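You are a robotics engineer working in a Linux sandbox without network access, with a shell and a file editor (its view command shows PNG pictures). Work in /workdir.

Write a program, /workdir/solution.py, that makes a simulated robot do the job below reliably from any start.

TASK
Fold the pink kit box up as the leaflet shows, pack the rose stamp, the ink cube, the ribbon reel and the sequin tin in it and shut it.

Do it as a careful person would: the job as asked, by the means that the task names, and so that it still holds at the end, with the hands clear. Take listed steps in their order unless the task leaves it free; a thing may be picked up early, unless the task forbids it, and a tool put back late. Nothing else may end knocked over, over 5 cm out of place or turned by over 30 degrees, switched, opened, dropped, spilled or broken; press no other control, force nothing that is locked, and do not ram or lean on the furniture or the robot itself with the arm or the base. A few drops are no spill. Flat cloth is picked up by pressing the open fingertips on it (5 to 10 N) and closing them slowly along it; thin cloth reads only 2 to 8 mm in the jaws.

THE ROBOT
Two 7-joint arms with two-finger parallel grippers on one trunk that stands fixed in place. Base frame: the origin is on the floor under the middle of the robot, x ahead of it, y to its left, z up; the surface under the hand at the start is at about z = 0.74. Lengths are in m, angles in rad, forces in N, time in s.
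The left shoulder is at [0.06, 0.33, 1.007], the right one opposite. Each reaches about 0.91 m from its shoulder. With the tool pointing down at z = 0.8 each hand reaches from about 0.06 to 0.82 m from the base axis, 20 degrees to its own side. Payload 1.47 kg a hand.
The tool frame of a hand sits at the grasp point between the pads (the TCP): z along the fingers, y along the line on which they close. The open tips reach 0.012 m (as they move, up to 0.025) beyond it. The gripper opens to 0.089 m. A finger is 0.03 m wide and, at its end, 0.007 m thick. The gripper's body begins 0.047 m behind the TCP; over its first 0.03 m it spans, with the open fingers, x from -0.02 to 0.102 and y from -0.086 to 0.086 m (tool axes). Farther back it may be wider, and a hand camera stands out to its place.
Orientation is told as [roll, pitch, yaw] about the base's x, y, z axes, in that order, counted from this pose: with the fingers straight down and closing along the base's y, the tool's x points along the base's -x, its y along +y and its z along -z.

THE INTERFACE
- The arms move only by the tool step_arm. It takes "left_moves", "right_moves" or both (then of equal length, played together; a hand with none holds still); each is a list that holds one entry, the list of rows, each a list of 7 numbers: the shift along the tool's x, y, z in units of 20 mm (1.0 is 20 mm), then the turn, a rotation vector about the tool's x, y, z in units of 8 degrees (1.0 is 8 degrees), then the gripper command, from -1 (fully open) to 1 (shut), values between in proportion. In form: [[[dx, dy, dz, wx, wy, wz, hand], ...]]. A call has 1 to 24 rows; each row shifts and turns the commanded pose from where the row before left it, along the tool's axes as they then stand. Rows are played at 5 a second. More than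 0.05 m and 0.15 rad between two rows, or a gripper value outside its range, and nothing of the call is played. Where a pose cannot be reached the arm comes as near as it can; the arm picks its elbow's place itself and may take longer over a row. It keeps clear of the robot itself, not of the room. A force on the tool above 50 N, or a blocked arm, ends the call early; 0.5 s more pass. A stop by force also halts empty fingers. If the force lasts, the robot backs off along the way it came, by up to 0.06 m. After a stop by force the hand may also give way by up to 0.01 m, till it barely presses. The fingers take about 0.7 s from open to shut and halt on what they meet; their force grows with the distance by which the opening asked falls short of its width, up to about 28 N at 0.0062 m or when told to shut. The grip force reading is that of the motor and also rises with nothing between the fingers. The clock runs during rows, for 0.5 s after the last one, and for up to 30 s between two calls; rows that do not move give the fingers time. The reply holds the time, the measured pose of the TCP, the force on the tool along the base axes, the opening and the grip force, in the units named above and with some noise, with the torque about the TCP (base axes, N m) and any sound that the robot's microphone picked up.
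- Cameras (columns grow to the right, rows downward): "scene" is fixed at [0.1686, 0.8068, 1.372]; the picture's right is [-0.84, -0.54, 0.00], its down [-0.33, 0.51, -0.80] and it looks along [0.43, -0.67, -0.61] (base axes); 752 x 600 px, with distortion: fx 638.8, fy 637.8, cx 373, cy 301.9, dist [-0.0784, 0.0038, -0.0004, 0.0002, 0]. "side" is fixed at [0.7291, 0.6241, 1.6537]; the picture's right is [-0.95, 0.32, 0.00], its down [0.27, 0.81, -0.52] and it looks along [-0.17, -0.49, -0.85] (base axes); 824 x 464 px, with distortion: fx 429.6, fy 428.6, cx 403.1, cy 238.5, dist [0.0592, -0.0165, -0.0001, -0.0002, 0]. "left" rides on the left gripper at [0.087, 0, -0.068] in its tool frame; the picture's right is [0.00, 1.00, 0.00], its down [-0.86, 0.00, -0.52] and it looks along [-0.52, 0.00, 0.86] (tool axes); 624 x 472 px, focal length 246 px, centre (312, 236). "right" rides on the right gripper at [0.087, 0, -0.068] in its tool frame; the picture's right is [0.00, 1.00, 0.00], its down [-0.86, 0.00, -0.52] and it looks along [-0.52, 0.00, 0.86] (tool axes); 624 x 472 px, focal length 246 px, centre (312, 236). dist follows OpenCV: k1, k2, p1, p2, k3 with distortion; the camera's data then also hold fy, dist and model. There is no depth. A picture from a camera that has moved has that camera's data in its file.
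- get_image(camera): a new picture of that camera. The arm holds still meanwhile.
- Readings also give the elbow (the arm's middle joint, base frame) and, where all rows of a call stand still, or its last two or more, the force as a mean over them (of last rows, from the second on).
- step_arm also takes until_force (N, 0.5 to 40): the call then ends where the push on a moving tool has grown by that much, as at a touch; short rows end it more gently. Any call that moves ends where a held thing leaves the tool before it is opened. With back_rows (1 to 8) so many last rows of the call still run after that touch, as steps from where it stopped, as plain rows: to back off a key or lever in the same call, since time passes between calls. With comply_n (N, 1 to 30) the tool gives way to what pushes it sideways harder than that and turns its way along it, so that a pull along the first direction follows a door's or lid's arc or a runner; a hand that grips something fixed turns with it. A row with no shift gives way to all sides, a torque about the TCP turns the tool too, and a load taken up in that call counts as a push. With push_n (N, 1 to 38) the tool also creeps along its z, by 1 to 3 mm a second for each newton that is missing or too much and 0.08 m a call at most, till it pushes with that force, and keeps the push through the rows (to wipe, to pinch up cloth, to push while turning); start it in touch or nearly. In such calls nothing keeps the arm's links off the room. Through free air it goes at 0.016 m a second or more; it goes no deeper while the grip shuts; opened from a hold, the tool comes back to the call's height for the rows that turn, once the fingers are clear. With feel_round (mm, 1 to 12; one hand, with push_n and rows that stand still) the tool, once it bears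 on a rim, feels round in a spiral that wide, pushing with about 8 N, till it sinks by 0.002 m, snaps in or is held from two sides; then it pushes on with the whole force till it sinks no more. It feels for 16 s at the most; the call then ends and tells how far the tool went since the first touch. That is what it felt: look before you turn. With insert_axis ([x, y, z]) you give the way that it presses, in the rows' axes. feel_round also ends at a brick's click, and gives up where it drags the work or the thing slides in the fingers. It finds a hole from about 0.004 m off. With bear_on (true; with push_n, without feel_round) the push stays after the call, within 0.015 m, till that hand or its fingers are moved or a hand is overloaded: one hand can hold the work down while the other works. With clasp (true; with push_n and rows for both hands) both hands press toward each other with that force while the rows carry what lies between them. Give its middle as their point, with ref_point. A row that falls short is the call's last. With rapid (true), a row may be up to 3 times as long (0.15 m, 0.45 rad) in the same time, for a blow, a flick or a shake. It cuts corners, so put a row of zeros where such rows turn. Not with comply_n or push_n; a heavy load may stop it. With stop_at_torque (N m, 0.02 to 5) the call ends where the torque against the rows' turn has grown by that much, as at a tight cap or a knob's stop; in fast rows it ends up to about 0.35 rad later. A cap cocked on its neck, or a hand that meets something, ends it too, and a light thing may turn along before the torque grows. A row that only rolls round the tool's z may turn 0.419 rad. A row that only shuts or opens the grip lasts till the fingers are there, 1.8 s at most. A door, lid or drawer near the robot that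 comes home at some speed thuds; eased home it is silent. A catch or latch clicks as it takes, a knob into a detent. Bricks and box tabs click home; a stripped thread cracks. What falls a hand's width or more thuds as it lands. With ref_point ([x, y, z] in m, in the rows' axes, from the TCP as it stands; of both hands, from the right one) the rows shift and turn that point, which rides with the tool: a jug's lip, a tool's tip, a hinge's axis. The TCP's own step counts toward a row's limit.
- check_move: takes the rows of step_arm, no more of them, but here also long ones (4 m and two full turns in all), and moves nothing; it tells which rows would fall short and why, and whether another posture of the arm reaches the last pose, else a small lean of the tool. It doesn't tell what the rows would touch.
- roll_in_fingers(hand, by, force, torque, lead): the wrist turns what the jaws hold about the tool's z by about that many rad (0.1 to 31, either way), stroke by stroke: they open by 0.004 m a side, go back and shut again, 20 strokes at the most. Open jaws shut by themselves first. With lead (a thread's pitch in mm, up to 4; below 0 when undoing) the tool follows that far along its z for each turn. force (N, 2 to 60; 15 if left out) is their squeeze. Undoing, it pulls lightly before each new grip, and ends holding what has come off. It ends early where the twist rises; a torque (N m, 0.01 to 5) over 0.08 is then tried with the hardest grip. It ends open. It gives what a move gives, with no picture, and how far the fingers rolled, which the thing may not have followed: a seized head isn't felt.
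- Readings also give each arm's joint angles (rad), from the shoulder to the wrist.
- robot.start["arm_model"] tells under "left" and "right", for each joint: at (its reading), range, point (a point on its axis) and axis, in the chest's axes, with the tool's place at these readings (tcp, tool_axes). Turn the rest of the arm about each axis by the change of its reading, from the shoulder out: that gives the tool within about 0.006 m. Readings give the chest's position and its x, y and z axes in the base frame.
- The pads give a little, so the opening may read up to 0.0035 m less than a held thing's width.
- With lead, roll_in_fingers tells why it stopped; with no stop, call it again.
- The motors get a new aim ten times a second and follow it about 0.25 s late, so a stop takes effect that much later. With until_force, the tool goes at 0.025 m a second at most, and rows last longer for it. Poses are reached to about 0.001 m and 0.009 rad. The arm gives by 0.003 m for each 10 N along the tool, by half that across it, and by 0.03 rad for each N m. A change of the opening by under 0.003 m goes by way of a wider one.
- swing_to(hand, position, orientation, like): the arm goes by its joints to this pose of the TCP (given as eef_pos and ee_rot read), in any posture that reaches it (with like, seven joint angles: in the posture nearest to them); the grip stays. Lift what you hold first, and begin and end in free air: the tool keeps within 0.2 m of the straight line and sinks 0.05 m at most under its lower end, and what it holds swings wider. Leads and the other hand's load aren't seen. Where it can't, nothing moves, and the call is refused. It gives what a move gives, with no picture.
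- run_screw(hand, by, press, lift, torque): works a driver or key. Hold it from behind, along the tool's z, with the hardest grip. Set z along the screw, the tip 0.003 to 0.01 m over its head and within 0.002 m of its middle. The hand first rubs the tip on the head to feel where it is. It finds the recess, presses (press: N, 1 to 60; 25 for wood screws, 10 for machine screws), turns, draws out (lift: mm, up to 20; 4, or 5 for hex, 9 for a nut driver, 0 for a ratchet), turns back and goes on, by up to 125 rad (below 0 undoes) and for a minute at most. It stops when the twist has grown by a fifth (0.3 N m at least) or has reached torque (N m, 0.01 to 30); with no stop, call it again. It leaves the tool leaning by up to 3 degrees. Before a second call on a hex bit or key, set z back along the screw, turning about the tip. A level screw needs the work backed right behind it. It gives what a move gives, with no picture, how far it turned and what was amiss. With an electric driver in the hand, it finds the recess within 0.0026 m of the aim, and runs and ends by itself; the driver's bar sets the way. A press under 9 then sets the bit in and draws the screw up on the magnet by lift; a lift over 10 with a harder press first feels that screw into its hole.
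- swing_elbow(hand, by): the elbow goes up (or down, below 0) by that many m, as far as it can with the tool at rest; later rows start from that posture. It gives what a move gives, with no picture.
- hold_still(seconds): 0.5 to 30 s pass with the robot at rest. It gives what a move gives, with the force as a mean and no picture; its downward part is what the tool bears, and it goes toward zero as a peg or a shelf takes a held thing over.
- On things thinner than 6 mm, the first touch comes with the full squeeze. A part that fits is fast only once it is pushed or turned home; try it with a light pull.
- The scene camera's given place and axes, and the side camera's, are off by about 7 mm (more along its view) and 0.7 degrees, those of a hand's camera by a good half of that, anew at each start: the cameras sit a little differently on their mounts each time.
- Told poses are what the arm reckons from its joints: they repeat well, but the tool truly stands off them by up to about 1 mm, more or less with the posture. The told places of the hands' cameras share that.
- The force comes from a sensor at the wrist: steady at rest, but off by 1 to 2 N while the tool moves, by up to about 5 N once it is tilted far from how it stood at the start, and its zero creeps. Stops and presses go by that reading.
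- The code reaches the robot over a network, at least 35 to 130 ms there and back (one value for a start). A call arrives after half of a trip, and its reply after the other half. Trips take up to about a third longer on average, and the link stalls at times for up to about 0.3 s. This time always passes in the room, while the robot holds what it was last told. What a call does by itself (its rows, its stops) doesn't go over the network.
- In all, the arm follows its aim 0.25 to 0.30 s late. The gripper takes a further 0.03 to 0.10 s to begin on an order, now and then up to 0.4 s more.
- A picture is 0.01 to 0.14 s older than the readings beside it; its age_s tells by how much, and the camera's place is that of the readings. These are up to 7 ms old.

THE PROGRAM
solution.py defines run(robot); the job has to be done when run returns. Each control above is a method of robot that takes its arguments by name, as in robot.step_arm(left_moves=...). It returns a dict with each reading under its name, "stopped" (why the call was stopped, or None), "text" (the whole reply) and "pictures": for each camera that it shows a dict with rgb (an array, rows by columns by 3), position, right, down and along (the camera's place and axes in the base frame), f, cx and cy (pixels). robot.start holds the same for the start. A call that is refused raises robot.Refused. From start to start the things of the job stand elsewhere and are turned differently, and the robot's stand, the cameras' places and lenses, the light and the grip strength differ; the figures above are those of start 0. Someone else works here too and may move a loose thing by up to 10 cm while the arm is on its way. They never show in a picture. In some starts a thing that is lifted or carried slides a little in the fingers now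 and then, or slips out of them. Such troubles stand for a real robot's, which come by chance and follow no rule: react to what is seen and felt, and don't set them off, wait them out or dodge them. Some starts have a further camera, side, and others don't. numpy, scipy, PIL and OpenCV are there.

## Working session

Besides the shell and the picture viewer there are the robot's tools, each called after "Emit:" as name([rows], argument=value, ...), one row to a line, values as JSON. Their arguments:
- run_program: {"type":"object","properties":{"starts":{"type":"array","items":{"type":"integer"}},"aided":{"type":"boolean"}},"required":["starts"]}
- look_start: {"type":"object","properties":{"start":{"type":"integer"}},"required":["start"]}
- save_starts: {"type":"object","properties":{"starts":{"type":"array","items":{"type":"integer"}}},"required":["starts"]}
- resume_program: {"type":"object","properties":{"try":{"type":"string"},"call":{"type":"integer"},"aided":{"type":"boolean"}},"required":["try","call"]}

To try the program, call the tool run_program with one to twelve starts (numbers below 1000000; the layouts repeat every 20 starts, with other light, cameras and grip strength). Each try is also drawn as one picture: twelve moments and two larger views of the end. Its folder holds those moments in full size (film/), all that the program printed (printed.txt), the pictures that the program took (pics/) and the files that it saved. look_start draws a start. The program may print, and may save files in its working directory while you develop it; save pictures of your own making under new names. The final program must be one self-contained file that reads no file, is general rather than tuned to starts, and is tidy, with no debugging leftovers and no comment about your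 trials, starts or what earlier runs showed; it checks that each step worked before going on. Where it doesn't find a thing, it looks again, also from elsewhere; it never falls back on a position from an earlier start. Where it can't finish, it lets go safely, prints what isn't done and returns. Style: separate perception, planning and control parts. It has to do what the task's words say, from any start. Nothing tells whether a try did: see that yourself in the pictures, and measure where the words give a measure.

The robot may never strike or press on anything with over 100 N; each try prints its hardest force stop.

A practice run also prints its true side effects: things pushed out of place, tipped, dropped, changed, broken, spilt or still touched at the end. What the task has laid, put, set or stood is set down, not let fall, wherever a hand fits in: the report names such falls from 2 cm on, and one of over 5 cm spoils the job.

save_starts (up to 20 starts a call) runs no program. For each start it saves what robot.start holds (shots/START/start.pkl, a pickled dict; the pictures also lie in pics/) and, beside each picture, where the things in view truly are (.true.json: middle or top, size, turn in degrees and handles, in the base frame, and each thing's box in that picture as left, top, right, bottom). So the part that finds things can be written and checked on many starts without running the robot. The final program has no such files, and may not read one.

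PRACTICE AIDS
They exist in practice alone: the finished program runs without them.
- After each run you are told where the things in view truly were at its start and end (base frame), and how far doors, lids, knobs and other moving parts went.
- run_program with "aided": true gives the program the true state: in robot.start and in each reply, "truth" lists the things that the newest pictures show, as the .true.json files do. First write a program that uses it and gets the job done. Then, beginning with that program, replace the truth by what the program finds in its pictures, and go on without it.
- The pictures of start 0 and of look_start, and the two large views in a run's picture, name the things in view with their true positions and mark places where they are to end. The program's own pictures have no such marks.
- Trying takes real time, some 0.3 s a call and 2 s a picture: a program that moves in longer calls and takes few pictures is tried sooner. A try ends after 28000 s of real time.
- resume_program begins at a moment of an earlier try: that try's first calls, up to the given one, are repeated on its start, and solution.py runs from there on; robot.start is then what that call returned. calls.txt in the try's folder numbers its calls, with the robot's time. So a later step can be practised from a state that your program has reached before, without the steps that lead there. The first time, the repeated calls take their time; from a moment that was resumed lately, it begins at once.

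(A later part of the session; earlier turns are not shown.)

Emit:
run_program(starts=[57,49,50,43,40,59], aided=true)

```text
start 57: the program ran to its end; ended at 428 s after 216 calls; force stops 0; side effects: none; picture: runs/047_start57/film.png
truly, at the start (base frame, m): pink kit box middle [0.567, -0.015, 0.741], turned -174.0 degrees; rose stamp middle [0.541, -0.428, 0.751], turned 18.0 degrees; pink kit box inside top [0.568, -0.017, 0.743], turned -174.0 degrees; ink cube middle [0.54, 0.239, 0.75], turned 62.0 degrees; ribbon reel middle [0.455, -0.435, 0.75], turned -65.0 degrees; sequin tin middle [0.557, 0.35, 0.751], turned -29.0 degrees; pink kit box right front ear middle [0.447, 0.088, 0.741], turned to -0.0 degrees (shut 90.0, open 0.0); pink kit box inner wall middle [0.55, 0.156, 0.741], turned to 0.0 degrees (shut 90.0, open 0.0); pink kit box wall top middle [0.553, 0.128, 0.741], turned to -0.0 degrees (shut 90.0, open 0.0); pink kit box right back ear middle [0.47, -0.14, 0.741], turned to 0.0 degrees (shut 90.0, open 0.0); pink kit box front wall middle [0.556, 0.099, 0.741], turned to -0.0 degrees (shut 90.0, open 0.0); pink kit box right lid wing middle [0.492, -0.252, 0.741], turned to 0.0 degrees (shut 90.0, open 0.0); pink kit box right side middle [0.458, -0.026, 0.741], turned to 0.0 degrees (shut 90.0, open 0.0); pink kit box lid middle [0.591, -0.238, 0.741], turned to 0.0 degrees (shut 90.0, open 0.0); pink kit box back wall middle [0.579, -0.129, 0.741], turned to -0.0 degrees (shut 90.0, open 0.0); pink kit box left front ear middle [0.664, 0.111, 0.741], turned to -0.0 degrees (shut 90.0, open 0.0)
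truly, at the end (base frame, m): pink kit box middle [0.442, 0.011, 0.741], turned 180.0 degrees; rose stamp middle [0.541, -0.428, 0.751], turned 18.0 degrees; pink kit box inside top [0.442, 0.01, 0.743], turned 180.0 degrees; ink cube middle [0.587, 0.272, 0.75], turned 60.0 degrees; ribbon reel middle [0.455, -0.435, 0.75], turned -65.0 degrees; sequin tin middle [0.557, 0.35, 0.751], turned -29.0 degrees; pink kit box inner wall middle [0.443, 0.171, 0.765], turned to 51.2 degrees (shut 90.0, open 0.0); pink kit box right back ear middle [0.385, -0.076, 0.769], turned to 86.4 degrees (shut 90.0, open 0.0); pink kit box wall top middle [0.443, 0.155, 0.743], turned to 8.1 degrees (shut 90.0, open 0.0); pink kit box left back ear middle [0.5, -0.078, 0.77], turned to 83.9 degrees (shut 90.0, open 0.0); pink kit box left front ear middle [0.5, 0.1, 0.77], turned to 83.1 degrees (shut 90.0, open 0.0); pink kit box front wall middle [0.442, 0.126, 0.742], turned to 1.0 degrees (shut 90.0, open 0.0); pink kit box right front ear middle [0.386, 0.1, 0.769], turned to 84.1 degrees (shut 90.0, open 0.0); pink kit box right side middle [0.357, 0.012, 0.767], turned to 86.7 degrees (shut 90.0, open 0.0); pink kit box back wall middle [0.442, -0.103, 0.742], turned to 0.2 degrees (shut 90.0, open 0.0); pink kit box left side middle [0.529, 0.011, 0.767], turned to 84.1 degrees (shut 90.0, open 0.0)
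truly, parts that move: pink kit box right front ear turns from 90 (shut) to 0 (open) degrees: -0 at the start, -27.9 to 159.4 on the way, 84.1 at the end; pink kit box inner wall turns from 90 (shut) to 0 (open) degrees: 0 at the start, -0.4 to 99.9 on the way, 51.2 at the end; pink kit box wall top turns from 90 (shut) to 0 (open) degrees: -0 at the start, -0.9 to 20.4 on the way, 8.1 at the end; pink kit box right back ear turns from 90 (shut) to 0 (open) degrees: 0 at the start, -27.9 to 159.6 on the way, 86.4 at the end; pink kit box front wall turns from 90 (shut) to 0 (open) degrees: -0 at the start, -0.1 to 5.4 on the way, 1 at the end; pink kit box right lid wing turns from 90 (shut) to 0 (open) degrees: 0 at the start, 0 to 0 on the way, 0 at the end; pink kit box right side turns from 90 (shut) to 0 (open) degrees: 0 at the start, 0 to 146.4 on the way, 86.7 at the end; pink kit box lid turns from 90 (shut) to 0 (open) degrees: 0 at the start, -0.4 to 0.1 on the way, -0.3 at the end
176 Could not crease the top of the front wall: it stands at only 8 degrees
214 Could not crease the top of the front wall: it stands at only 8 degrees
216 GAVE UP crease the top of the front wall

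start 49: the program ran to its end; ended at 505 s after 246 calls; force stops 0; side effects: none; picture: runs/047_start49/film.png
truly, at the start (base frame, m): pink kit box middle [0.509, 0.027, 0.741], turned -7.0 degrees; rose stamp middle [0.813, -0.184, 0.751], turned 125.0 degrees; pink kit box inside top [0.509, 0.029, 0.743], turned -7.0 degrees; ink cube middle [0.491, 0.424, 0.75], turned 20.0 degrees; ribbon reel middle [0.661, -0.372, 0.75], turned -18.0 degrees; sequin tin middle [0.56, 0.439, 0.751], turned -154.0 degrees; pink kit box inner wall middle [0.488, -0.144, 0.741], turned to -0.0 degrees (shut 90.0, open 0.0); pink kit box wall top middle [0.492, -0.116, 0.741], turned to -0.0 degrees (shut 90.0, open 0.0); pink kit box front wall middle [0.495, -0.087, 0.741], turned to -0.0 degrees (shut 90.0, open 0.0); pink kit box left front ear middle [0.386, -0.074, 0.741], turned to -0.0 degrees (shut 90.0, open 0.0); pink kit box right front ear middle [0.604, -0.101, 0.741], turned to -0.0 degrees (shut 90.0, open 0.0); pink kit box lid flap middle [0.55, 0.354, 0.741], turned to 0.0 degrees (shut 90.0, open 0.0); pink kit box left side middle [0.4, 0.04, 0.741], turned to -0.0 degrees (shut 90.0, open 0.0); pink kit box lid middle [0.537, 0.25, 0.741], turned to 0.0 degrees (shut 90.0, open 0.0); pink kit box right lid wing middle [0.636, 0.241, 0.741], turned to 0.0 degrees (shut 90.0, open 0.0); pink kit box left lid wing middle [0.438, 0.265, 0.741], turned to 0.0 degrees (shut 90.0, open 0.0)
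truly, at the end (base frame, m): pink kit box middle [0.495, -0.01, 0.741], turned 0.0 degrees; rose stamp middle [0.813, -0.184, 0.751], turned 125.0 degrees; pink kit box inside top [0.495, -0.008, 0.743], turned 0.0 degrees; ink cube middle [0.482, 0.455, 0.75], turned 21.0 degrees; ribbon reel middle [0.661, -0.372, 0.75], turned -18.0 degrees; sequin tin middle [0.56, 0.439, 0.751], turned -154.0 degrees; pink kit box lid flap middle [0.495, 0.319, 0.742], turned to 0.0 degrees (shut 90.0, open 0.0); pink kit box lid middle [0.495, 0.214, 0.742], turned to -0.2 degrees (shut 90.0, open 0.0); pink kit box wall top middle [0.495, -0.13, 0.785], turned to 47.8 degrees (shut 90.0, open 0.0); pink kit box right lid wing middle [0.595, 0.217, 0.742], turned to 0.0 degrees (shut 90.0, open 0.0); pink kit box left lid wing middle [0.396, 0.217, 0.742], turned to -0.0 degrees (shut 90.0, open 0.0); pink kit box inner wall middle [0.495, -0.106, 0.795], turned to 64.1 degrees (shut 90.0, open 0.0); pink kit box front wall middle [0.495, -0.115, 0.762], turned to 51.6 degrees (shut 90.0, open 0.0); pink kit box right front ear middle [0.553, -0.099, 0.77], turned to 83.6 degrees (shut 90.0, open 0.0); pink kit box left front ear middle [0.439, -0.098, 0.769], turned to 85.0 degrees (shut 90.0, open 0.0); pink kit box back wall middle [0.495, 0.105, 0.742], turned to 0.2 degrees (shut 90.0, open 0.0)
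truly, parts that move: pink kit box inner wall turns from 90 (shut) to 0 (open) degrees: -0 at the start, -0.3 to 109.6 on the way, 64.1 at the end; pink kit box wall top turns from 90 (shut) to 0 (open) degrees: -0 at the start, -0.9 to 94.9 on the way, 47.8 at the end; pink kit box front wall turns from 90 (shut) to 0 (open) degrees: -0 at the start, -0.1 to 90 on the way, 51.6 at the end; pink kit box left front ear turns from 90 (shut) to 0 (open) degrees: -0 at the start, -24.6 to 158.8 on the way, 85 at the end; pink kit box right front ear turns from 90 (shut) to 0 (open) degrees: -0 at the start, -11.6 to 158.5 on the way, 83.6 at the end; pink kit box lid flap turns from 90 (shut) to 0 (open) degrees: 0 at the start, 0 to 0 on the way, 0 at the end; pink kit box left side turns from 90 (shut) to 0 (open) degrees: -0 at the start, -0 to 145 on the way, 87 at the end; pink kit box lid turns from 90 (shut) to 0 (open) degrees: 0 at the start, -0.4 to 0.1 on the way, -0.2 at the end
185 Could not raise the front wall: it stands at only 0 degrees
239 Could not roll the inner wall over and lock it: the tabs did not click
246 Could not roll the inner wall over and lock it: stopped in row 11 (right hand): the arm was blocked (forearm on something outside); the commanded pose is now the measured one
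246 GAVE UP roll the inner wall over and lock it

start 50: the program ran to its end; ended at 527 s after 260 calls; force stops 0; side effects: none; picture: runs/047_start50/film.png
truly, at the start (base frame, m): pink kit box middle [0.601, -0.088, 0.741], turned 13.0 degrees; rose stamp middle [0.845, -0.311, 0.751], turned 9.0 degrees; pink kit box inside top [0.601, -0.086, 0.743], turned 13.0 degrees; ink cube middle [0.471, 0.322, 0.75], turned 133.0 degrees; ribbon reel middle [0.562, -0.433, 0.75], turned 44.0 degrees; sequin tin middle [0.797, 0.29, 0.751], turned -170.0 degrees; pink kit box lid flap middle [0.527, 0.233, 0.741], turned to 0.0 degrees (shut 90.0, open 0.0); pink kit box right lid wing middle [0.647, 0.156, 0.741], turned to 0.0 degrees (shut 90.0, open 0.0); pink kit box lid middle [0.55, 0.13, 0.741], turned to 0.0 degrees (shut 90.0, open 0.0); pink kit box left lid wing middle [0.453, 0.111, 0.741], turned to 0.0 degrees (shut 90.0, open 0.0); pink kit box left side middle [0.494, -0.113, 0.741], turned to 0.0 degrees (shut 90.0, open 0.0); pink kit box left front ear middle [0.52, -0.225, 0.741], turned to -0.0 degrees (shut 90.0, open 0.0); pink kit box right back ear middle [0.682, 0.048, 0.741], turned to 0.0 degrees (shut 90.0, open 0.0); pink kit box back wall middle [0.575, 0.024, 0.741], turned to -0.0 degrees (shut 90.0, open 0.0); pink kit box left back ear middle [0.469, -0.001, 0.741], turned to 0.0 degrees (shut 90.0, open 0.0); pink kit box front wall middle [0.627, -0.2, 0.741], turned to -0.0 degrees (shut 90.0, open 0.0)
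truly, at the end (base frame, m): pink kit box middle [0.492, -0.081, 0.741], turned 0.0 degrees; rose stamp middle [0.845, -0.311, 0.751], turned 9.0 degrees; pink kit box inside top [0.492, -0.079, 0.743], turned 0.0 degrees; ink cube middle [0.486, 0.345, 0.75], turned 133.0 degrees; ribbon reel middle [0.562, -0.433, 0.75], turned 44.0 degrees; sequin tin middle [0.797, 0.29, 0.751], turned -170.0 degrees; pink kit box inner wall middle [0.491, -0.182, 0.803], turned to 38.7 degrees (shut 90.0, open 0.0); pink kit box wall top middle [0.491, -0.202, 0.784], turned to 51.4 degrees (shut 90.0, open 0.0); pink kit box front wall middle [0.491, -0.186, 0.761], turned to 50.3 degrees (shut 90.0, open 0.0); pink kit box right back ear middle [0.551, 0.008, 0.769], turned to 83.8 degrees (shut 90.0, open 0.0); pink kit box left back ear middle [0.436, 0.008, 0.768], turned to 83.6 degrees (shut 90.0, open 0.0); pink kit box right front ear middle [0.549, -0.17, 0.77], turned to 83.1 degrees (shut 90.0, open 0.0); pink kit box left front ear middle [0.436, -0.168, 0.768], turned to 85.6 degrees (shut 90.0, open 0.0); pink kit box right side middle [0.578, -0.081, 0.767], turned to 84.8 degrees (shut 90.0, open 0.0); pink kit box back wall middle [0.493, 0.034, 0.742], turned to 0.4 degrees (shut 90.0, open 0.0); pink kit box left side middle [0.407, -0.08, 0.767], turned to 88.0 degrees (shut 90.0, open 0.0)
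truly, parts that move: pink kit box lid flap turns from 90 (shut) to 0 (open) degrees: 0 at the start, 0 to 0.1 on the way, 0.1 at the end; pink kit box right lid wing turns from 90 (shut) to 0 (open) degrees: 0 at the start, 0 to 0 on the way, 0 at the end; pink kit box lid turns from 90 (shut) to 0 (open) degrees: 0 at the start, -0.4 to 0.1 on the way, -0.4 at the end; pink kit box left lid wing turns from 90 (shut) to 0 (open) degrees: 0 at the start, 0 to 0 on the way, -0 at the end; pink kit box left side turns from 90 (shut) to 0 (open) degrees: 0 at the start, 0 to 146.6 on the way, 88 at the end; pink kit box left front ear turns from 90 (shut) to 0 (open) degrees: -0 at the start, -27.9 to 160.2 on the way, 85.6 at the end; pink kit box right back ear turns from 90 (shut) to 0 (open) degrees: 0 at the start, -14.3 to 159.6 on the way, 83.8 at the end; pink kit box back wall turns from 90 (shut) to 0 (open) degrees: -0 at the start, -0.1 to 0.4 on the way, 0.4 at the end
84 Could not fold the far side up: it stands at only 6 degrees
240 Could not roll the inner wall over and lock it: the inner wall is not down inside
259 Could not roll the inner wall over and lock it: the box is not in sight
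260 GAVE UP roll the inner wall over and lock it

start 43: the program ran to its end; ended at 381 s after 188 calls; force stops 0; side effects: none; picture: runs/047_start43/film.png
truly, at the start (base frame, m): pink kit box middle [0.52, -0.098, 0.741], turned 2.0 degrees; rose stamp middle [0.61, -0.37, 0.751], turned -9.0 degrees; pink kit box inside top [0.52, -0.097, 0.743], turned 2.0 degrees; ink cube middle [0.5, 0.326, 0.75], turned -72.0 degrees; ribbon reel middle [0.579, -0.473, 0.75], turned -74.0 degrees; sequin tin middle [0.689, 0.215, 0.751], turned -61.0 degrees; pink kit box left lid wing middle [0.413, 0.125, 0.741], turned to 0.0 degrees (shut 90.0, open 0.0); pink kit box left back ear middle [0.407, 0.012, 0.741], turned to 0.0 degrees (shut 90.0, open 0.0); pink kit box lid middle [0.512, 0.126, 0.741], turned to 0.0 degrees (shut 90.0, open 0.0); pink kit box left front ear middle [0.415, -0.217, 0.741], turned to -0.0 degrees (shut 90.0, open 0.0); pink kit box back wall middle [0.516, 0.016, 0.741], turned to -0.0 degrees (shut 90.0, open 0.0); pink kit box left side middle [0.411, -0.102, 0.741], turned to -0.0 degrees (shut 90.0, open 0.0); pink kit box inner wall middle [0.527, -0.27, 0.741], turned to -0.0 degrees (shut 90.0, open 0.0); pink kit box wall top middle [0.526, -0.242, 0.741], turned to -0.0 degrees (shut 90.0, open 0.0); pink kit box lid flap middle [0.508, 0.231, 0.741], turned to 0.0 degrees (shut 90.0, open 0.0); pink kit box front wall middle [0.525, -0.213, 0.741], turned to -0.0 degrees (shut 90.0, open 0.0)
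truly, at the end (base frame, m): pink kit box middle [0.491, -0.079, 0.741], turned 0.0 degrees; rose stamp middle [0.61, -0.37, 0.751], turned -9.0 degrees; pink kit box inside top [0.491, -0.077, 0.743], turned 0.0 degrees; ink cube middle [0.5, 0.326, 0.75], turned -72.0 degrees; ribbon reel middle [0.579, -0.473, 0.75], turned -74.0 degrees; sequin tin middle [0.689, 0.215, 0.751], turned -61.0 degrees; pink kit box inner wall middle [0.493, -0.236, 0.773], turned to 6.5 degrees (shut 90.0, open 0.0); pink kit box wall top middle [0.492, -0.221, 0.75], turned to 45.4 degrees (shut 90.0, open 0.0); pink kit box right back ear middle [0.549, 0.009, 0.77], turned to 85.8 degrees (shut 90.0, open 0.0); pink kit box left back ear middle [0.434, 0.009, 0.769], turned to 83.7 degrees (shut 90.0, open 0.0); pink kit box front wall middle [0.492, -0.194, 0.744], turned to 5.9 degrees (shut 90.0, open 0.0); pink kit box right front ear middle [0.55, -0.168, 0.77], turned to 82.8 degrees (shut 90.0, open 0.0); pink kit box left front ear middle [0.436, -0.168, 0.769], turned to 84.3 degrees (shut 90.0, open 0.0); pink kit box right side middle [0.578, -0.078, 0.767], turned to 84.2 degrees (shut 90.0, open 0.0); pink kit box back wall middle [0.49, 0.036, 0.742], turned to 0.0 degrees (shut 90.0, open 0.0); pink kit box left side middle [0.406, -0.08, 0.767], turned to 86.9 degrees (shut 90.0, open 0.0)
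truly, parts that move: pink kit box left lid wing turns from 90 (shut) to 0 (open) degrees: 0 at the start, 0 to 0 on the way, -0 at the end; pink kit box left back ear turns from 90 (shut) to 0 (open) degrees: 0 at the start, -26.9 to 159.1 on the way, 83.7 at the end; pink kit box lid turns from 90 (shut) to 0 (open) degrees: 0 at the start, -0.4 to 0.1 on the way, -0 at the end; pink kit box left front ear turns from 90 (shut) to 0 (open) degrees: -0 at the start, -26.9 to 160.1 on the way, 84.3 at the end; pink kit box back wall turns from 90 (shut) to 0 (open) degrees: -0 at the start, -0.2 to 0.3 on the way, 0 at the end; pink kit box left side turns from 90 (shut) to 0 (open) degrees: -0 at the start, -0 to 145.8 on the way, 86.9 at the end; pink kit box inner wall turns from 90 (shut) to 0 (open) degrees: -0 at the start, -0.3 to 18.8 on the way, 6.5 at the end; pink kit box wall top turns from 90 (shut) to 0 (open) degrees: -0 at the start, -0.8 to 93.4 on the way, 45.4 at the end
169 Could not raise the front wall: it stands at only 4 degrees
187 Could not raise the front wall: the box is not in sight
188 GAVE UP raise the front wall

start 40: the program ran to its end; ended at 437 s after 215 calls; force stops 0; side effects: none; picture: runs/047_start40/film.png
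truly, at the start (base frame, m): pink kit box middle [0.524, 0.054, 0.741], turned -1.0 degrees; rose stamp middle [0.633, -0.256, 0.751], turned -27.0 degrees; pink kit box inside top [0.524, 0.055, 0.743], turned -1.0 degrees; ink cube middle [0.712, 0.473, 0.75], turned -23.0 degrees; ribbon reel middle [0.706, -0.349, 0.75], turned 157.0 degrees; sequin tin middle [0.699, 0.368, 0.751], turned -4.0 degrees; pink kit box left lid wing middle [0.428, 0.283, 0.741], turned to 0.0 degrees (shut 90.0, open 0.0); pink kit box left back ear middle [0.416, 0.17, 0.741], turned to 0.0 degrees (shut 90.0, open 0.0); pink kit box lid middle [0.527, 0.278, 0.741], turned to 0.0 degrees (shut 90.0, open 0.0); pink kit box back wall middle [0.526, 0.168, 0.741], turned to -0.0 degrees (shut 90.0, open 0.0); pink kit box inner wall middle [0.521, -0.118, 0.741], turned to -0.0 degrees (shut 90.0, open 0.0); pink kit box left front ear middle [0.412, -0.059, 0.741], turned to -0.0 degrees (shut 90.0, open 0.0); pink kit box lid flap middle [0.529, 0.383, 0.741], turned to 0.0 degrees (shut 90.0, open 0.0); pink kit box wall top middle [0.521, -0.09, 0.741], turned to -0.0 degrees (shut 90.0, open 0.0); pink kit box left side middle [0.414, 0.056, 0.741], turned to -0.0 degrees (shut 90.0, open 0.0); pink kit box right lid wing middle [0.627, 0.28, 0.741], turned to 0.0 degrees (shut 90.0, open 0.0)
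truly, at the end (base frame, m): pink kit box middle [0.492, -0.011, 0.741], turned 0.0 degrees; rose stamp middle [0.658, -0.274, 0.751], turned -20.0 degrees; pink kit box inside top [0.492, -0.009, 0.743], turned 0.0 degrees; ink cube middle [0.712, 0.473, 0.75], turned -23.0 degrees; ribbon reel middle [0.706, -0.349, 0.75], turned 157.0 degrees; sequin tin middle [0.699, 0.368, 0.751], turned -4.0 degrees; pink kit box inner wall middle [0.492, -0.17, 0.766], turned to 42.8 degrees (shut 90.0, open 0.0); pink kit box left back ear middle [0.435, 0.078, 0.769], turned to 83.9 degrees (shut 90.0, open 0.0); pink kit box right back ear middle [0.55, 0.078, 0.77], turned to 84.0 degrees (shut 90.0, open 0.0); pink kit box wall top middle [0.492, -0.154, 0.743], turned to 16.5 degrees (shut 90.0, open 0.0); pink kit box right front ear middle [0.55, -0.1, 0.77], turned to 83.3 degrees (shut 90.0, open 0.0); pink kit box front wall middle [0.492, -0.125, 0.742], turned to 1.0 degrees (shut 90.0, open 0.0); pink kit box left front ear middle [0.435, -0.099, 0.769], turned to 84.2 degrees (shut 90.0, open 0.0); pink kit box back wall middle [0.492, 0.104, 0.742], turned to 0.2 degrees (shut 90.0, open 0.0); pink kit box left side middle [0.406, -0.011, 0.767], turned to 86.6 degrees (shut 90.0, open 0.0); pink kit box right side middle [0.579, -0.011, 0.767], turned to 83.4 degrees (shut 90.0, open 0.0)
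truly, parts that move: pink kit box left lid wing turns from 90 (shut) to 0 (open) degrees: 0 at the start, 0 to 0 on the way, -0 at the end; pink kit box left back ear turns from 90 (shut) to 0 (open) degrees: 0 at the start, -27.9 to 158.4 on the way, 83.9 at the end; pink kit box lid turns from 90 (shut) to 0 (open) degrees: 0 at the start, -0.4 to 0.1 on the way, -0.2 at the end; pink kit box back wall turns from 90 (shut) to 0 (open) degrees: -0 at the start, -0.2 to 0.3 on the way, 0.2 at the end; pink kit box inner wall turns from 90 (shut) to 0 (open) degrees: -0 at the start, -0.3 to 83.9 on the way, 42.8 at the end; pink kit box left front ear turns from 90 (shut) to 0 (open) degrees: -0 at the start, -27.9 to 159.2 on the way, 84.2 at the end; pink kit box lid flap turns from 90 (shut) to 0 (open) degrees: 0 at the start, 0 to 0 on the way, 0 at the end; pink kit box wall top turns from 90 (shut) to 0 (open) degrees: -0 at the start, -0.8 to 36.2 on the way, 16.5 at the end
175 Could not crease the top of the front wall: it stands at only 16 degrees
213 Could not crease the top of the front wall: it stands at only 16 degrees
215 GAVE UP crease the top of the front wall

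start 59: the program ran to its end; ended at 708 s after 368 calls; force stops 0; side effects: none; picture: runs/047_start59/film.png
truly, at the start (base frame, m): pink kit box middle [0.566, -0.111, 0.741], turned 1.0 degrees; rose stamp middle [0.4, -0.274, 0.751], turned 93.0 degrees; pink kit box inside top [0.566, -0.109, 0.743], turned 1.0 degrees; ink cube middle [0.594, 0.285, 0.75], turned -11.0 degrees; ribbon reel middle [0.51, -0.376, 0.75], turned 25.0 degrees; sequin tin middle [0.699, 0.372, 0.751], turned 43.0 degrees; pink kit box left front ear middle [0.458, -0.227, 0.741], turned to -0.0 degrees (shut 90.0, open 0.0); pink kit box left side middle [0.456, -0.112, 0.741], turned to 0.0 degrees (shut 90.0, open 0.0); pink kit box left lid wing middle [0.464, 0.116, 0.741], turned to 0.0 degrees (shut 90.0, open 0.0); pink kit box front wall middle [0.567, -0.226, 0.741], turned to -0.0 degrees (shut 90.0, open 0.0); pink kit box wall top middle [0.568, -0.255, 0.741], turned to -0.0 degrees (shut 90.0, open 0.0); pink kit box inner wall middle [0.568, -0.283, 0.741], turned to -0.0 degrees (shut 90.0, open 0.0); pink kit box lid flap middle [0.563, 0.218, 0.741], turned to 0.0 degrees (shut 90.0, open 0.0); pink kit box lid middle [0.564, 0.113, 0.741], turned to 0.0 degrees (shut 90.0, open 0.0); pink kit box left back ear middle [0.455, 0.002, 0.741], turned to 0.0 degrees (shut 90.0, open 0.0); pink kit box back wall middle [0.565, 0.004, 0.741], turned to -0.0 degrees (shut 90.0, open 0.0)
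truly, at the end (base frame, m): pink kit box middle [0.448, -0.081, 0.741], turned 0.0 degrees; rose stamp middle [0.481, -0.111, 0.754], turned 180.0 degrees; pink kit box inside top [0.448, -0.079, 0.743], turned 0.0 degrees; ink cube middle [0.581, 0.259, 0.75], turned -4.0 degrees; ribbon reel middle [0.51, -0.376, 0.75], turned 25.0 degrees; sequin tin middle [0.699, 0.372, 0.751], turned 43.0 degrees; pink kit box right lid wing middle [0.527, 0.108, 0.84], turned to 93.0 degrees (shut 90.0, open 0.0); pink kit box lid flap middle [0.449, 0.19, 0.892], turned to 39.9 degrees (shut 90.0, open 0.0); pink kit box lid middle [0.449, 0.117, 0.822], turned to -0.4 degrees (shut 90.0, open 0.0); pink kit box right back ear middle [0.504, 0.007, 0.768], turned to 84.5 degrees (shut 90.0, open 0.0); pink kit box left lid wing middle [0.37, 0.108, 0.84], turned to 92.4 degrees (shut 90.0, open 0.0); pink kit box wall top middle [0.448, -0.167, 0.793], turned to 85.6 degrees (shut 90.0, open 0.0); pink kit box back wall middle [0.448, 0.029, 0.757], turned to 36.6 degrees (shut 90.0, open 0.0); pink kit box front wall middle [0.448, -0.17, 0.767], turned to 89.4 degrees (shut 90.0, open 0.0); pink kit box inner wall middle [0.448, -0.163, 0.768], turned to 93.6 degrees (shut 90.0, open 0.0); pink kit box right front ear middle [0.503, -0.167, 0.768], turned to 89.6 degrees (shut 90.0, open 0.0)
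truly, parts that move: pink kit box left front ear turns from 90 (shut) to 0 (open) degrees: -0 at the start, -27.9 to 158.8 on the way, 89.6 at the end; pink kit box left side turns from 90 (shut) to 0 (open) degrees: 0 at the start, 0 to 146.6 on the way, 89 at the end; pink kit box left lid wing turns from 90 (shut) to 0 (open) degrees: 0 at the start, 0 to 154.4 on the way, 92.4 at the end; pink kit box front wall turns from 90 (shut) to 0 (open) degrees: -0 at the start, -0.1 to 89.9 on the way, 89.4 at the end; pink kit box wall top turns from 90 (shut) to 0 (open) degrees: -0 at the start, -0.8 to 96.8 on the way, 85.6 at the end; pink kit box inner wall turns from 90 (shut) to 0 (open) degrees: -0 at the start, -0.2 to 109.1 on the way, 93.6 at the end; pink kit box lid flap turns from 90 (shut) to 0 (open) degrees: 0 at the start, 0 to 111.2 on the way, 39.9 at the end; pink kit box lid turns from 90 (shut) to 0 (open) degrees: 0 at the start, -0.4 to 8.3 on the way, -0.4 at the end
344 Could not pack the ink cube: stopped in row 9 (left hand): the held thing left the tool; the commanded pose is now the measured one
366 Could not pack the ink cube: stopped in row 8 (left hand): the held thing left the tool; the commanded pose is now the measured one
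368 GAVE UP pack the ink cube
```

```bash
cd /workdir; for s in 57 40 43 49 50 59; do echo "=== $s"; ./lg 047_start$s 8 9 | grep -v SPOT | head -14; done
```

```text
=== 57
STEP 8 crease the top of the front wall call 162 t 326
F165 q0.94 err 0.5,0.1,-0.2 
 167 touch l -0.6,-160.0,3.4 g88.9 F-0.1,0.7,0.9  
 168 prise l 0.6,-151.0,3.4 g89.0 F0.3,-6.5,3.1 b442,12,180 
 169 prise l -0.1,-139.8,38.1 g89.0 F0.4,-9.8,2.9 b442,11,180 IW=14 WT=15 FW=5
 170 prise l -0.1,-163.6,10.2 g88.9 F0.5,0.4,-0.2  IW=-0 WT=0 FW=0
 171 crease_front l 0.5,-149.9,3.6 g88.9 F0.8,-2.0,1.9  
 172 crease_front l 0.1,-78.9,48.2 g88.9 F0.3,-1.5,1.6  IW=98 WT=20
 173 crease_front l 0.7,-155.3,44.4 g88.9 F0.4,0.5,0.0  IW=48 WT=8
F176 q0.72 err 0.6,1.3,0.1 
MEASURE 176 wall top 46.0 true 8.1
WRONG
PRINT 176 Could not crease the top of the front wall: it stands at only 8 degrees
  [177] stopped in row 8 (right hand): the held thing left the tool; the commanded pose is now the measured one
=== 40
STEP 8 crease the top of the front wall call 161 t 334
F164 q0.95 err 0.1,0.4,0.1 
 166 touch r -0.3,-160.1,3.3 g88.8 F-0.0,-0.1,-0.1  
 167 prise r 0.3,-151.1,3.0 g89.0 F-1.4,-7.5,3.1  
 168 prise r 0.3,-139.6,38.3 g89.0 F-0.4,-9.6,2.3 b491,-11,0 IW=14 WT=15 FW=6
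 169 prise r -0.4,-162.5,9.9 g88.8 F0.2,0.2,-0.1  IW=-0 WT=0 FW=1
 170 crease_front r -0.3,-149.7,3.4 g88.8 F-0.9,-2.8,1.3  
 171 crease_front r 0.3,-77.5,48.3 g88.8 F0.2,-1.6,1.9 b491,-10,0 IW=82 WT=36
 172 crease_front r -0.1,-154.2,45.0 g88.8 F0.1,0.2,-0.4  IW=40 WT=16
F175 q0.62 err 0.5,-1.0,0.1 
MEASURE 175 wall top 48.0 true 16.5
WRONG
PRINT 175 Could not crease the top of the front wall: it stands at only 16 degrees
  [176] stopped in row 8 (left hand): the held thing left the tool; the commanded pose is now the measured one
=== 43
STEP 8 crease the top of the front wall call 145 t 292
F148 q0.89 err 1.5,-0.4,-0.2 
 150 touch r -1.0,-159.6,3.6 g88.8 F-0.2,-0.1,0.2  
 151 prise r 0.5,-150.4,3.5 g88.8 F-0.3,-6.4,2.1  
 152 prise r 0.6,-138.7,40.1 g89.0 F-0.9,-9.6,2.8 b492,-80,0 IW=14 WT=16 FW=6
 153 prise r -0.4,-161.8,9.9 g88.8 F-0.0,-0.1,0.1 b493,-80,0 IW=-0 WT=1 FW=0
 154 crease_front r 0.3,-149.2,3.7 g88.8 F0.8,-1.9,1.4  
 155 crease_front r -0.2,-77.7,48.3 g88.8 F-0.6,-2.1,1.8  IW=19 WT=93 FW=2
 156 crease_front r -0.4,-154.5,44.3 g88.8 F-0.2,0.4,0.0  IW=8 WT=46
F159 q0.62 err 0.6,-1.9,0.9 
MEASURE 159 wall top 46.0 true 45.6
STEP 9 raise the front wall call 159 t 315
=== 49
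STEP 8 crease the top of the front wall call 161 t 331
F164 q0.93 err 0.4,-0.9,0.2 
 166 touch r -0.4,-159.6,3.6 g88.7 F-0.4,-0.2,0.3  
 167 prise r 0.2,-150.5,3.4 g89.0 F-2.0,-6.1,3.2  
 168 prise r 0.3,-139.2,38.8 g89.0 F-1.3,-10.2,3.3 b495,-11,0 IW=15 WT=17 FW=4
 169 prise r -0.2,-162.4,10.4 g88.7 F-0.0,-0.2,-0.1  IW=-0 WT=3 FW=0
 170 crease_front r 0.0,-149.8,3.6 g88.7 F-0.1,-2.7,0.1  
 171 crease_front r 0.6,-77.8,48.7 g88.7 F1.5,-2.4,1.4 b495,-10,0 IW=16 WT=95 FW=5
 172 crease_front r -1.0,-154.6,44.0 g88.7 F-0.2,-0.1,0.2  IW=6 WT=46 FW=1
F175 q0.68 err 0.1,-2.4,0.4 
MEASURE 175 wall top 46.0 true 46.5
STEP 9 raise the front wall call 175 t 355
=== 50
STEP 8 crease the top of the front wall call 202 t 415
F205 q0.95 err 0.8,-0.3,-0.1 
 207 touch r -0.2,-159.1,3.7 g88.9 F-0.2,0.3,0.1  
 208 prise r 0.4,-150.7,3.5 g89.0 F0.9,-6.8,1.9  
 209 prise r 0.1,-138.4,39.2 g89.0 F0.8,-9.1,2.9 b491,-80,0 IW=15 WT=21 FW=3
 210 prise r -0.7,-162.1,9.7 g88.9 F-0.1,0.6,-0.4  IW=-0 WT=5 FW=0
 211 crease_front r 0.2,-150.0,3.4 g88.9 F-1.3,-2.9,1.8 b492,-80,0 
 212 crease_front r -0.2,-78.3,47.9 g88.9 F0.4,-2.4,0.6  IW=11 WT=97 FW=8
 213 crease_front r -0.6,-154.2,43.9 g88.9 F-0.2,0.4,-0.3  IW=2 WT=48 FW=1
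F216 q0.65 err -0.1,-2.0,-0.2 
MEASURE 216 wall top 42.0 true 47.5
STEP 9 raise the front wall call 216 t 438
=== 59
STEP 8 crease the top of the front wall call 178 t 343
F181 q0.94 err 0.1,-1.1,-0.4 
 183 touch r 0.1,-160.0,3.8 g88.8 F-0.3,0.3,0.1  
 184 prise r -0.1,-149.7,2.8 g89.0 F-0.7,-5.9,2.2  
 185 prise r -0.1,-137.2,39.5 g89.0 F-1.4,-9.5,3.2 b442,-82,0 IW=15 WT=19 FW=4
 186 prise r -0.4,-161.2,9.5 g88.8 F-0.6,0.0,0.3  IW=-0 WT=4 FW=0
 187 crease_front r 0.7,-148.6,3.3 g88.8 F-0.5,-0.7,0.1  
 188 crease_front r -0.0,-78.0,47.4 g88.8 F-1.8,-2.2,1.7  IW=12 WT=97 FW=4
 189 crease_front r -0.4,-154.3,43.7 g88.8 F-0.1,0.1,0.2  IW=3 WT=48 FW=1
F192 q0.60 err 0.9,-1.1,0.3 
MEASURE 192 wall top 46.0 true 47.5
STEP 9 raise the front wall call 192 t 367
```

```bash
cd /workdir && for s in 43 49 50 59; do echo "=== $s"; ./lg 047_start$s 9 11 | grep -v SPOT | head -44; done
```

```text
=== 43
STEP 9 raise the front wall call 159 t 315
F162 q0.62 err 0.6,-2.0,0.8 
 164 raise_front r -0.0,-153.7,19.2 g6.4 F-0.1,-0.1,-0.1  FW=0
 165 raise_front r -0.1,-73.6,73.7 g6.7 F-0.3,0.1,0.0  FW=6
 166 raise_front r 0.3,-125.8,109.4 g24.8 F-0.2,0.2,-0.1  
F169 q0.20 err 0.8,-5.1,0.8 
MEASURE 169 front wall 4.0 true 5.8
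PRINT 169 Could not raise the front wall: it stands at only 4 degrees
  [170] stopped in row 2 (left hand): the held thing left the tool; the commanded pose is now the measured one
F183 q0.99 err 1.3,-0.1,0.6 
F187 q0.70 err 0.7,3.3,1.0 
F187 q0.62 err 0.7,6.9,1.0 
PRINT 187 Could not raise the front wall: the box is not in sight
PRINT 188 GAVE UP raise the front wall
=== 49
STEP 9 raise the front wall call 175 t 355
F178 q0.65 err 0.1,-2.4,0.4 
 180 raise_front r 0.5,-153.8,19.3 g6.7 F-0.0,-0.1,-0.3  
 181 raise_front r 0.3,-74.0,73.3 g6.7 F-0.2,-0.2,0.0 b495,-11,0 
 182 raise_front r -0.1,-125.2,109.7 g24.9 F-0.1,0.0,-0.3  
F185 q0.25 err 0.4,-7.6,0.4 
MEASURE 185 front wall 0.0 true 0.3
PRINT 185 Could not raise the front wall: it stands at only 0 degrees
  [186] stopped in row 8 (left hand): the held thing left the tool; the commanded pose is now the measured one
F200 q0.99 err -0.3,0.8,0.1 
F205 q0.82 err 0.1,-1.4,0.3 
F212 q0.65 err 0.1,-1.2,0.1 
 214 raise_front r 0.6,-154.0,19.5 g6.1 F-0.0,-0.1,-0.2  
 215 raise_front r 0.4,-76.3,76.8 g7.2 F-2.6,-4.2,6.9 b495,-10,0 IW=2 WT=57 FW=73 LS=85 LFE=87 RFE=86
 216 raise_front r 0.1,-126.0,108.7 g24.9 F-0.4,-0.3,-0.1  IW=5 WT=47 FW=32 LFE=84 RFE=84
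F219 q0.20 err 0.0,-0.8,0.0 
MEASURE 219 front wall 40.0 true 31.8
WRONG
STEP 10 roll the inner wall over and lock it call 219 t 444
F222 q0.20 err 0.2,-1.1,0.0 
 224 lock_front r 0.4,-154.8,57.8 g8.4 F-0.4,0.3,-0.1  
 225 lock_front r 0.5,-83.1,44.6 g43.2 F0.3,-0.5,5.0  IW=11 WT=81 FW=75 LFE=91 RFE=95
 226 lock_front r 0.6,-77.7,38.0 g41.2 F-0.2,0.5,5.5  IW=14 WT=91 FW=80 LS=90 RS=90 LFE=95 RFE=100
 227 lock_front r 0.5,-77.5,39.0 g36.0 F-4.0,-2.2,14.9  IW=28 WT=84 RS=92
 228 lock_front r 0.7,-77.8,40.1 g31.9 F-9.2,-2.3,23.0  IW=56 WT=64 FW=82 LFE=89 RFE=99
 229 lock_front r -0.5,-77.7,23.1 g24.1 F0.1,1.8,0.8  IW=84 WT=71 FW=88 LS=88 RS=88 RFE=89
  [229] stopped in row 2 (right hand): the held thing left the tool; the commanded pose is now the measured one
 230 lock_front r -0.4,-79.2,22.8 g24.1 F-0.6,2.9,-0.2  IW=86
 231 lock_front r -0.6,-82.5,21.0 g17.7 F-1.6,3.0,0.9  IW=94 WT=76
 232 grip r -0.7,-83.9,21.3 g9.3 F-1.2,0.6,2.5  IW=110 WT=70 FW=90
 233 grip r -0.8,-84.2,21.5 g30.4 F-0.1,-0.2,-0.1  
 235 touch r 0.0,-84.3,56.1 g0.0 F-1.7,-1.1,3.1  
 237 touch r 45.0,-84.2,56.0 g0.0 F-1.1,-1.1,3.4  
 239 touch r -44.9,-85.1,56.2 g0.0 F-1.0,-1.0,2.1  
PRINT 239 Could not roll the inner wall over and lock it: the tabs did not click
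  [241] stopped in row 8 (left hand): the held thing left the tool; the commanded pose is now the measured one
  [246] the right forearm leant on something, up to 69 N
  [246] stopped in row 11 (right hand): the arm was blocked (forearm on something outside); the commanded pose is now the measured one
PRINT 246 Could not roll the inner wall over and lock it: stopped in row 11 (right hand): the arm was blocked (forearm on something outside)
PRINT 246 GAVE UP roll the inner wall over and lock it
=== 50
STEP 9 raise the front wall call 216 t 438
F219 q0.68 err -0.1,-1.8,-0.2 
 221 raise_front r -0.2,-155.5,17.3 g5.5 F-0.3,0.1,-0.6 b492,-81,0 
 222 raise_front r -0.7,-75.6,73.8 g8.8 F-1.0,-1.9,1.8  IW=0 WT=56 FW=76 LS=86 RS=83 LFE=88 RFE=87
 223 raise_front r -0.5,-127.0,108.9 g24.4 F-0.3,0.2,-0.4  IW=2 WT=48 FW=34 LFE=84 RFE=83
F226 q0.28 err 0.0,1.2,-0.3 
MEASURE 226 front wall 36.0 true 33.6
STEP 10 roll the inner wall over and lock it call 226 t 455
F229 q0.25 err 0.1,0.1,-0.2 
 231 lock_front r -1.2,-154.2,57.8 g8.4 F-0.3,-0.0,0.0  
 232 lock_front r -0.6,-83.0,44.2 g42.9 F-1.1,-0.8,3.7  IW=8 WT=82 FW=78 LFE=91 RFE=96
 233 lock_front r -0.2,-78.6,37.2 g40.0 F-1.8,-0.5,4.1  IW=11 WT=93 FW=81 LS=90 RS=91 LFE=94 RFE=99
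 234 lock_front r -0.2,-78.9,38.2 g34.3 F-5.0,-1.7,14.4  IW=28 WT=85 RFE=98
 235 lock_front r 0.3,-78.2,30.8 g27.9 F-0.3,1.1,2.6  IW=52 FW=87 LFE=89 RFE=89
  [235] stopped in row 2 (right hand): the held thing left the tool; the commanded pose is now the measured one
 236 lock_front r 0.7,-78.7,29.2 g25.5 F-0.2,3.6,2.5  IW=58
 237 lock_front r 0.3,-79.8,24.1 g23.1 F-0.9,2.5,2.7  IW=63 WT=91 FW=89 RS=89
 238 lock_front r 0.6,-80.8,23.1 g19.6 F-0.3,4.6,4.1  IW=68 WT=93
 239 grip r 0.4,-81.2,23.2 g18.5 F-2.8,2.6,5.4  IW=74 WT=89
 240 grip r 0.1,-80.5,23.8 g29.9 F-1.7,2.1,1.7  IW=65 WT=86
PRINT 240 Could not roll the inner wall over and lock it: the inner wall is not down inside
  [242] stopped in row 8 (left hand): the held thing left the tool; the commanded pose is now the measured one
F255 q0.86 err 0.6,-0.2,-0.3 
F259 q0.28 err 0.1,-18.1,-0.3 
F259 q0.60 err -0.2,-25.0,-0.4 
PRINT 259 Could not roll the inner wall over and lock it: the box is not in sight
PRINT 260 GAVE UP roll the inner wall over and lock it
=== 59
STEP 9 raise the front wall call 192 t 367
F195 q0.60 err 0.9,-0.9,0.3 
 197 raise_front r -0.4,-153.6,19.2 g5.1 F-0.4,-0.4,0.2  
 198 raise_front r 0.2,-75.0,73.9 g8.4 F-2.0,-3.0,1.7  WT=57 FW=74 LS=86 LFE=87 RFE=87
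 199 raise_front r 0.4,-125.4,108.6 g25.1 F-0.1,0.0,-0.1  WT=48 FW=33 LFE=84 RFE=84
F202 q0.20 err 0.6,-1.4,0.1 
MEASURE 202 front wall 40.0 true 32.7
WRONG
STEP 10 roll the inner wall over and lock it call 202 t 384
F205 q0.25 err 0.0,-1.8,0.4 
 207 lock_front r 0.1,-153.8,57.9 g9.7 F-0.4,-0.1,0.4  
 208 lock_front r 0.5,-83.3,45.0 g43.2 F-0.7,-1.4,5.3  IW=9 WT=83 FW=74 LFE=89 RFE=93
 209 lock_front r 0.5,-79.0,38.8 g39.7 F-1.8,-2.1,8.3  IW=12 WT=93 FW=77 LS=90 RS=90 LFE=92 RFE=97
 210 lock_front r 0.5,-77.8,38.4 g34.8 F-4.9,-1.2,16.5  IW=35 WT=80 FW=80 RS=92
 211 lock_front r 0.6,-77.4,38.1 g28.9 F-8.9,-1.0,23.3  IW=83 WT=44 FW=85 LFE=89
 212 lock_front r -1.3,-77.3,22.0 g24.0 F0.3,3.4,-0.2  IW=85 WT=70 FW=88 RS=89 RFE=89
  [212] stopped in row 2 (right hand): the held thing left the tool; the commanded pose is now the measured one
 213 lock_front r -1.0,-79.8,21.9 g24.0 F-1.7,3.6,-0.7  IW=89
 214 lock_front r -1.1,-82.9,21.3 g17.5 F-2.7,3.8,1.1  IW=95 WT=76 FW=89
 215 grip r -0.5,-84.2,21.3 g9.2 F-3.9,2.4,2.4 b442,-82,1 IW=109 WT=71
 216 grip r -0.7,-84.1,21.8 g30.5 F-0.2,-0.2,0.0  IW=105 WT=74
 218 touch r 0.7,-85.4,54.6 g0.0 F-1.2,-0.5,2.4  IW=94 WT=85
  [218] heard: click, click
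STEP 11 fold the lid's far wing in call 218 t 412
```

```bash
cd /workdir && ./lg 047_start50 2 3 | grep -v SPOT | head -32; ./lg 047_start59 16 17; grep -E '^ +\[?24[0-6]' runs/047_start49/log.txt | cut -c1-150; for s in 57 49 50 43 40 59; do ./lg 047_start$s 1 2 | grep -c touch; grep -E "^STEP 2|MEASURE .* (side|ear)" runs/047_start$s/log.txt | awk '{printf "%s/%s ", $(NF-2), $NF} END {print ""}'; done
```

```text
STEP 2 fold the far side up call 59 t 121
F63 q0.96 err -0.3,-1.2,-0.5 
F71 q0.95 err -0.3,-1.1,-0.5 
 73 touch r 99.2,-10.1,3.6 g88.9 F-0.1,0.1,0.0 b492,-80,0 
 74 prise r 90.2,-9.8,3.8 g88.9 F6.1,0.8,-0.5  
 75 prise r 75.7,-9.6,29.8 g88.9 F0.1,0.2,-0.4 b490,-81,0 RS=6
 76 prise r 102.6,-9.3,8.4 g88.9 F0.0,0.1,-0.3  
 77 fold r 102.7,-62.2,7.0 g88.9 F-0.2,0.2,-0.3  
 78 fold r 79.3,-61.9,24.9 g88.9 F-0.2,0.3,0.0 b490,-82,0 
 79 fold r 23.9,-62.1,22.1 g45.1 F-0.3,0.2,-0.1  
 81 fold r 53.5,-62.0,65.9 g48.4 F0.0,0.1,-0.4  
F84 q0.88 err 0.0,-0.1,-0.2 
MEASURE 84 far side 6.0 true 6.5
PRINT 84 Could not fold the far side up: it stands at only 6 degrees
  [85] stopped in row 8 (left hand): the held thing left the tool; the commanded pose is now the measured one
F98 q0.97 err 0.2,-0.3,-0.4 
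F102 q0.94 err 0.1,-0.7,-0.3 
F109 q0.92 err -0.0,-0.3,-0.3 
 111 touch r 100.3,-10.4,3.7 g88.9 F-0.4,0.2,-0.1  
 112 prise r 89.4,-10.1,3.9 g88.9 F4.7,0.5,0.0  
 113 prise r 77.1,-11.3,30.5 g88.9 F5.6,-0.2,-1.2 b489,-81,-1 RS=40
 114 prise r 100.8,-9.9,8.2 g88.9 F-0.2,0.3,0.0  RS=16
 115 fold r 101.0,-61.7,7.3 g88.9 F-0.0,0.3,0.0  
 116 fold r 78.8,-62.4,25.2 g88.9 F2.9,0.4,-2.1  RS=36
 117 fold r 28.5,-61.7,29.5 g46.0 F2.7,-0.5,9.5  RS=139 RFE=-8 RBE=-8
 119 fold r 52.6,-61.9,64.8 g48.4 F-0.1,0.3,-0.2  RS=84 RFE=-1 RBE=-1
F122 q0.93 err -0.4,-0.6,0.1 
MEASURE 122 far side 84.0 true 84.4
STEP 3 fold the near side up call 122 t 273
STEP 16 pack the ink cube call 335 t 639
SPOT 339 ink cube 587.5,312.0 err -1.5,0.0 -2
 340 move_thing l 137.1,395.2,33.9 g55.9 F0.8,-0.5,-0.3  
 341 move_thing l 137.5,395.4,6.0 g55.9 F0.4,-0.2,0.0  
 342 grip l 137.5,395.4,3.2 g34.0 F0.5,-0.2,-0.1  
 343 carry l 137.0,280.7,60.4 g0.0 F-0.4,-1.3,-0.1  
  [343] stopped in row 9 (left hand): the held thing left the tool; the commanded pose is now the measured one
 344 grip l 137.0,282.3,59.5 g8.1 F0.8,-0.2,-0.2  
PRINT 344 Could not pack the ink cube: stopped in row 9 (left hand): the held thing left the tool; the commanded pose is now the measured on
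 345 grip l 137.0,282.3,60.0 g34.8 F0.8,-0.3,-0.1  
F358 q0.99 err -0.3,-0.1,0.0 
SPOT 358 rose stamp 480.9,-113.0 err -0.1,-2.0 1
SPOT 358 ink cube 585.0,264.5 err 1.0,-0.5 -0
SPOT 358 ribbon reel 511.0,-378.0 err 1.0,-2.0 0
SPOT 358 sequin tin 699.5,371.5 err 0.5,-0.5 0
SPOT 361 ink cube 584.0,264.5 err 0.0,-0.5 0
 362 move_thing l 136.2,346.3,35.4 g55.9 F0.7,-0.3,-0.2  
 363 move_thing l 136.3,346.1,6.7 g55.9 F0.7,-0.2,0.2  
 364 grip l 136.3,346.0,3.9 g34.0 F0.7,-0.2,-0.1  
 365 carry l 137.8,281.8,75.3 g0.0 F0.9,-0.8,0.5  
  [365] stopped in row 8 (left hand): the held thing left the tool; the commanded pose is now the measured one
 366 grip l 136.7,281.7,74.8 g8.1 F0.9,-0.0,-0.5  
PRINT 366 Could not pack the ink cube: stopped in row 8 (left hand): the held thing left the tool; the commanded pose is now the measured on
 367 grip l 136.7,281.7,75.2 g34.8 F1.0,-0.2,-0.3  
PRINT 368 GAVE UP pack the ink cube
 240 let_go/lift r -45.2,-84.7,109.2 g0.0 F0.2,0.1,-0.2  
 241 let_go/lift l 0.5,43.5,31.2 g62.9 F0.8,0.9,0.8  IW=64 WT=48 FW=52 RS=84 LFE=85 RFE=84
  [241] stopped in row 8 (left hand): the held thing left the tool; the commanded pose is now the measured one
 242 let_go/lift l -0.0,41.7,110.7 g60.0 F-0.4,-0.5,0.1  
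 243 travel_both/travel l 2.2,332.7,228.6 g88.4 F0.0,0.1,0.4  
 244 travel_both/travel r 0.5,-308.0,230.0 g88.7 F-0.1,0.1,0.0  
 245 search/look_around l 1.8,332.9,229.0 g88.4 F0.1,0.2,0.2 r 0.6,-308.3,229.8 g88.7 F-0.4,-0.2,-0.1  
 246 search/look_around l 2.0,332.6,228.7 g88.4 F0.2,-0.1,0.4 r 0.2,-306.5,228.6 g88.7 F-0.2,-0.5,0.2  
  [246] the right forearm leant on something, up to 69 N
  [246] stopped in row 11 (right hand): the arm was blocked (forearm on something outside); the commanded pose is now the measured one
4
60/129 84.0/83.8 86.0/87.3 81.0/84.0 84.0/86.4 84.0/84.1 87.0/83.2 
4
60/129 82.0/83.6 88.0/86.5 84.0/84.1 84.0/83.6 87.0/83.7 84.0/83.5 
4
59/121 6.0/6.5 84.0/84.4 88.0/87.5 84.0/83.9 84.0/83.7 84.0/84.4 84.0/83.1 
2
43/93 84.0/83.9 88.0/87.0 87.0/85.9 84.0/83.8 84.0/84.4 84.0/82.9 
4
59/130 84.0/83.0 86.0/87.5 84.0/84.1 84.0/84.0 84.0/84.3 84.0/83.4 
6
75/146 84.0/84.2 88.0/87.5 84.0/83.7 84.0/84.1 84.0/83.8 84.0/83.7 
```

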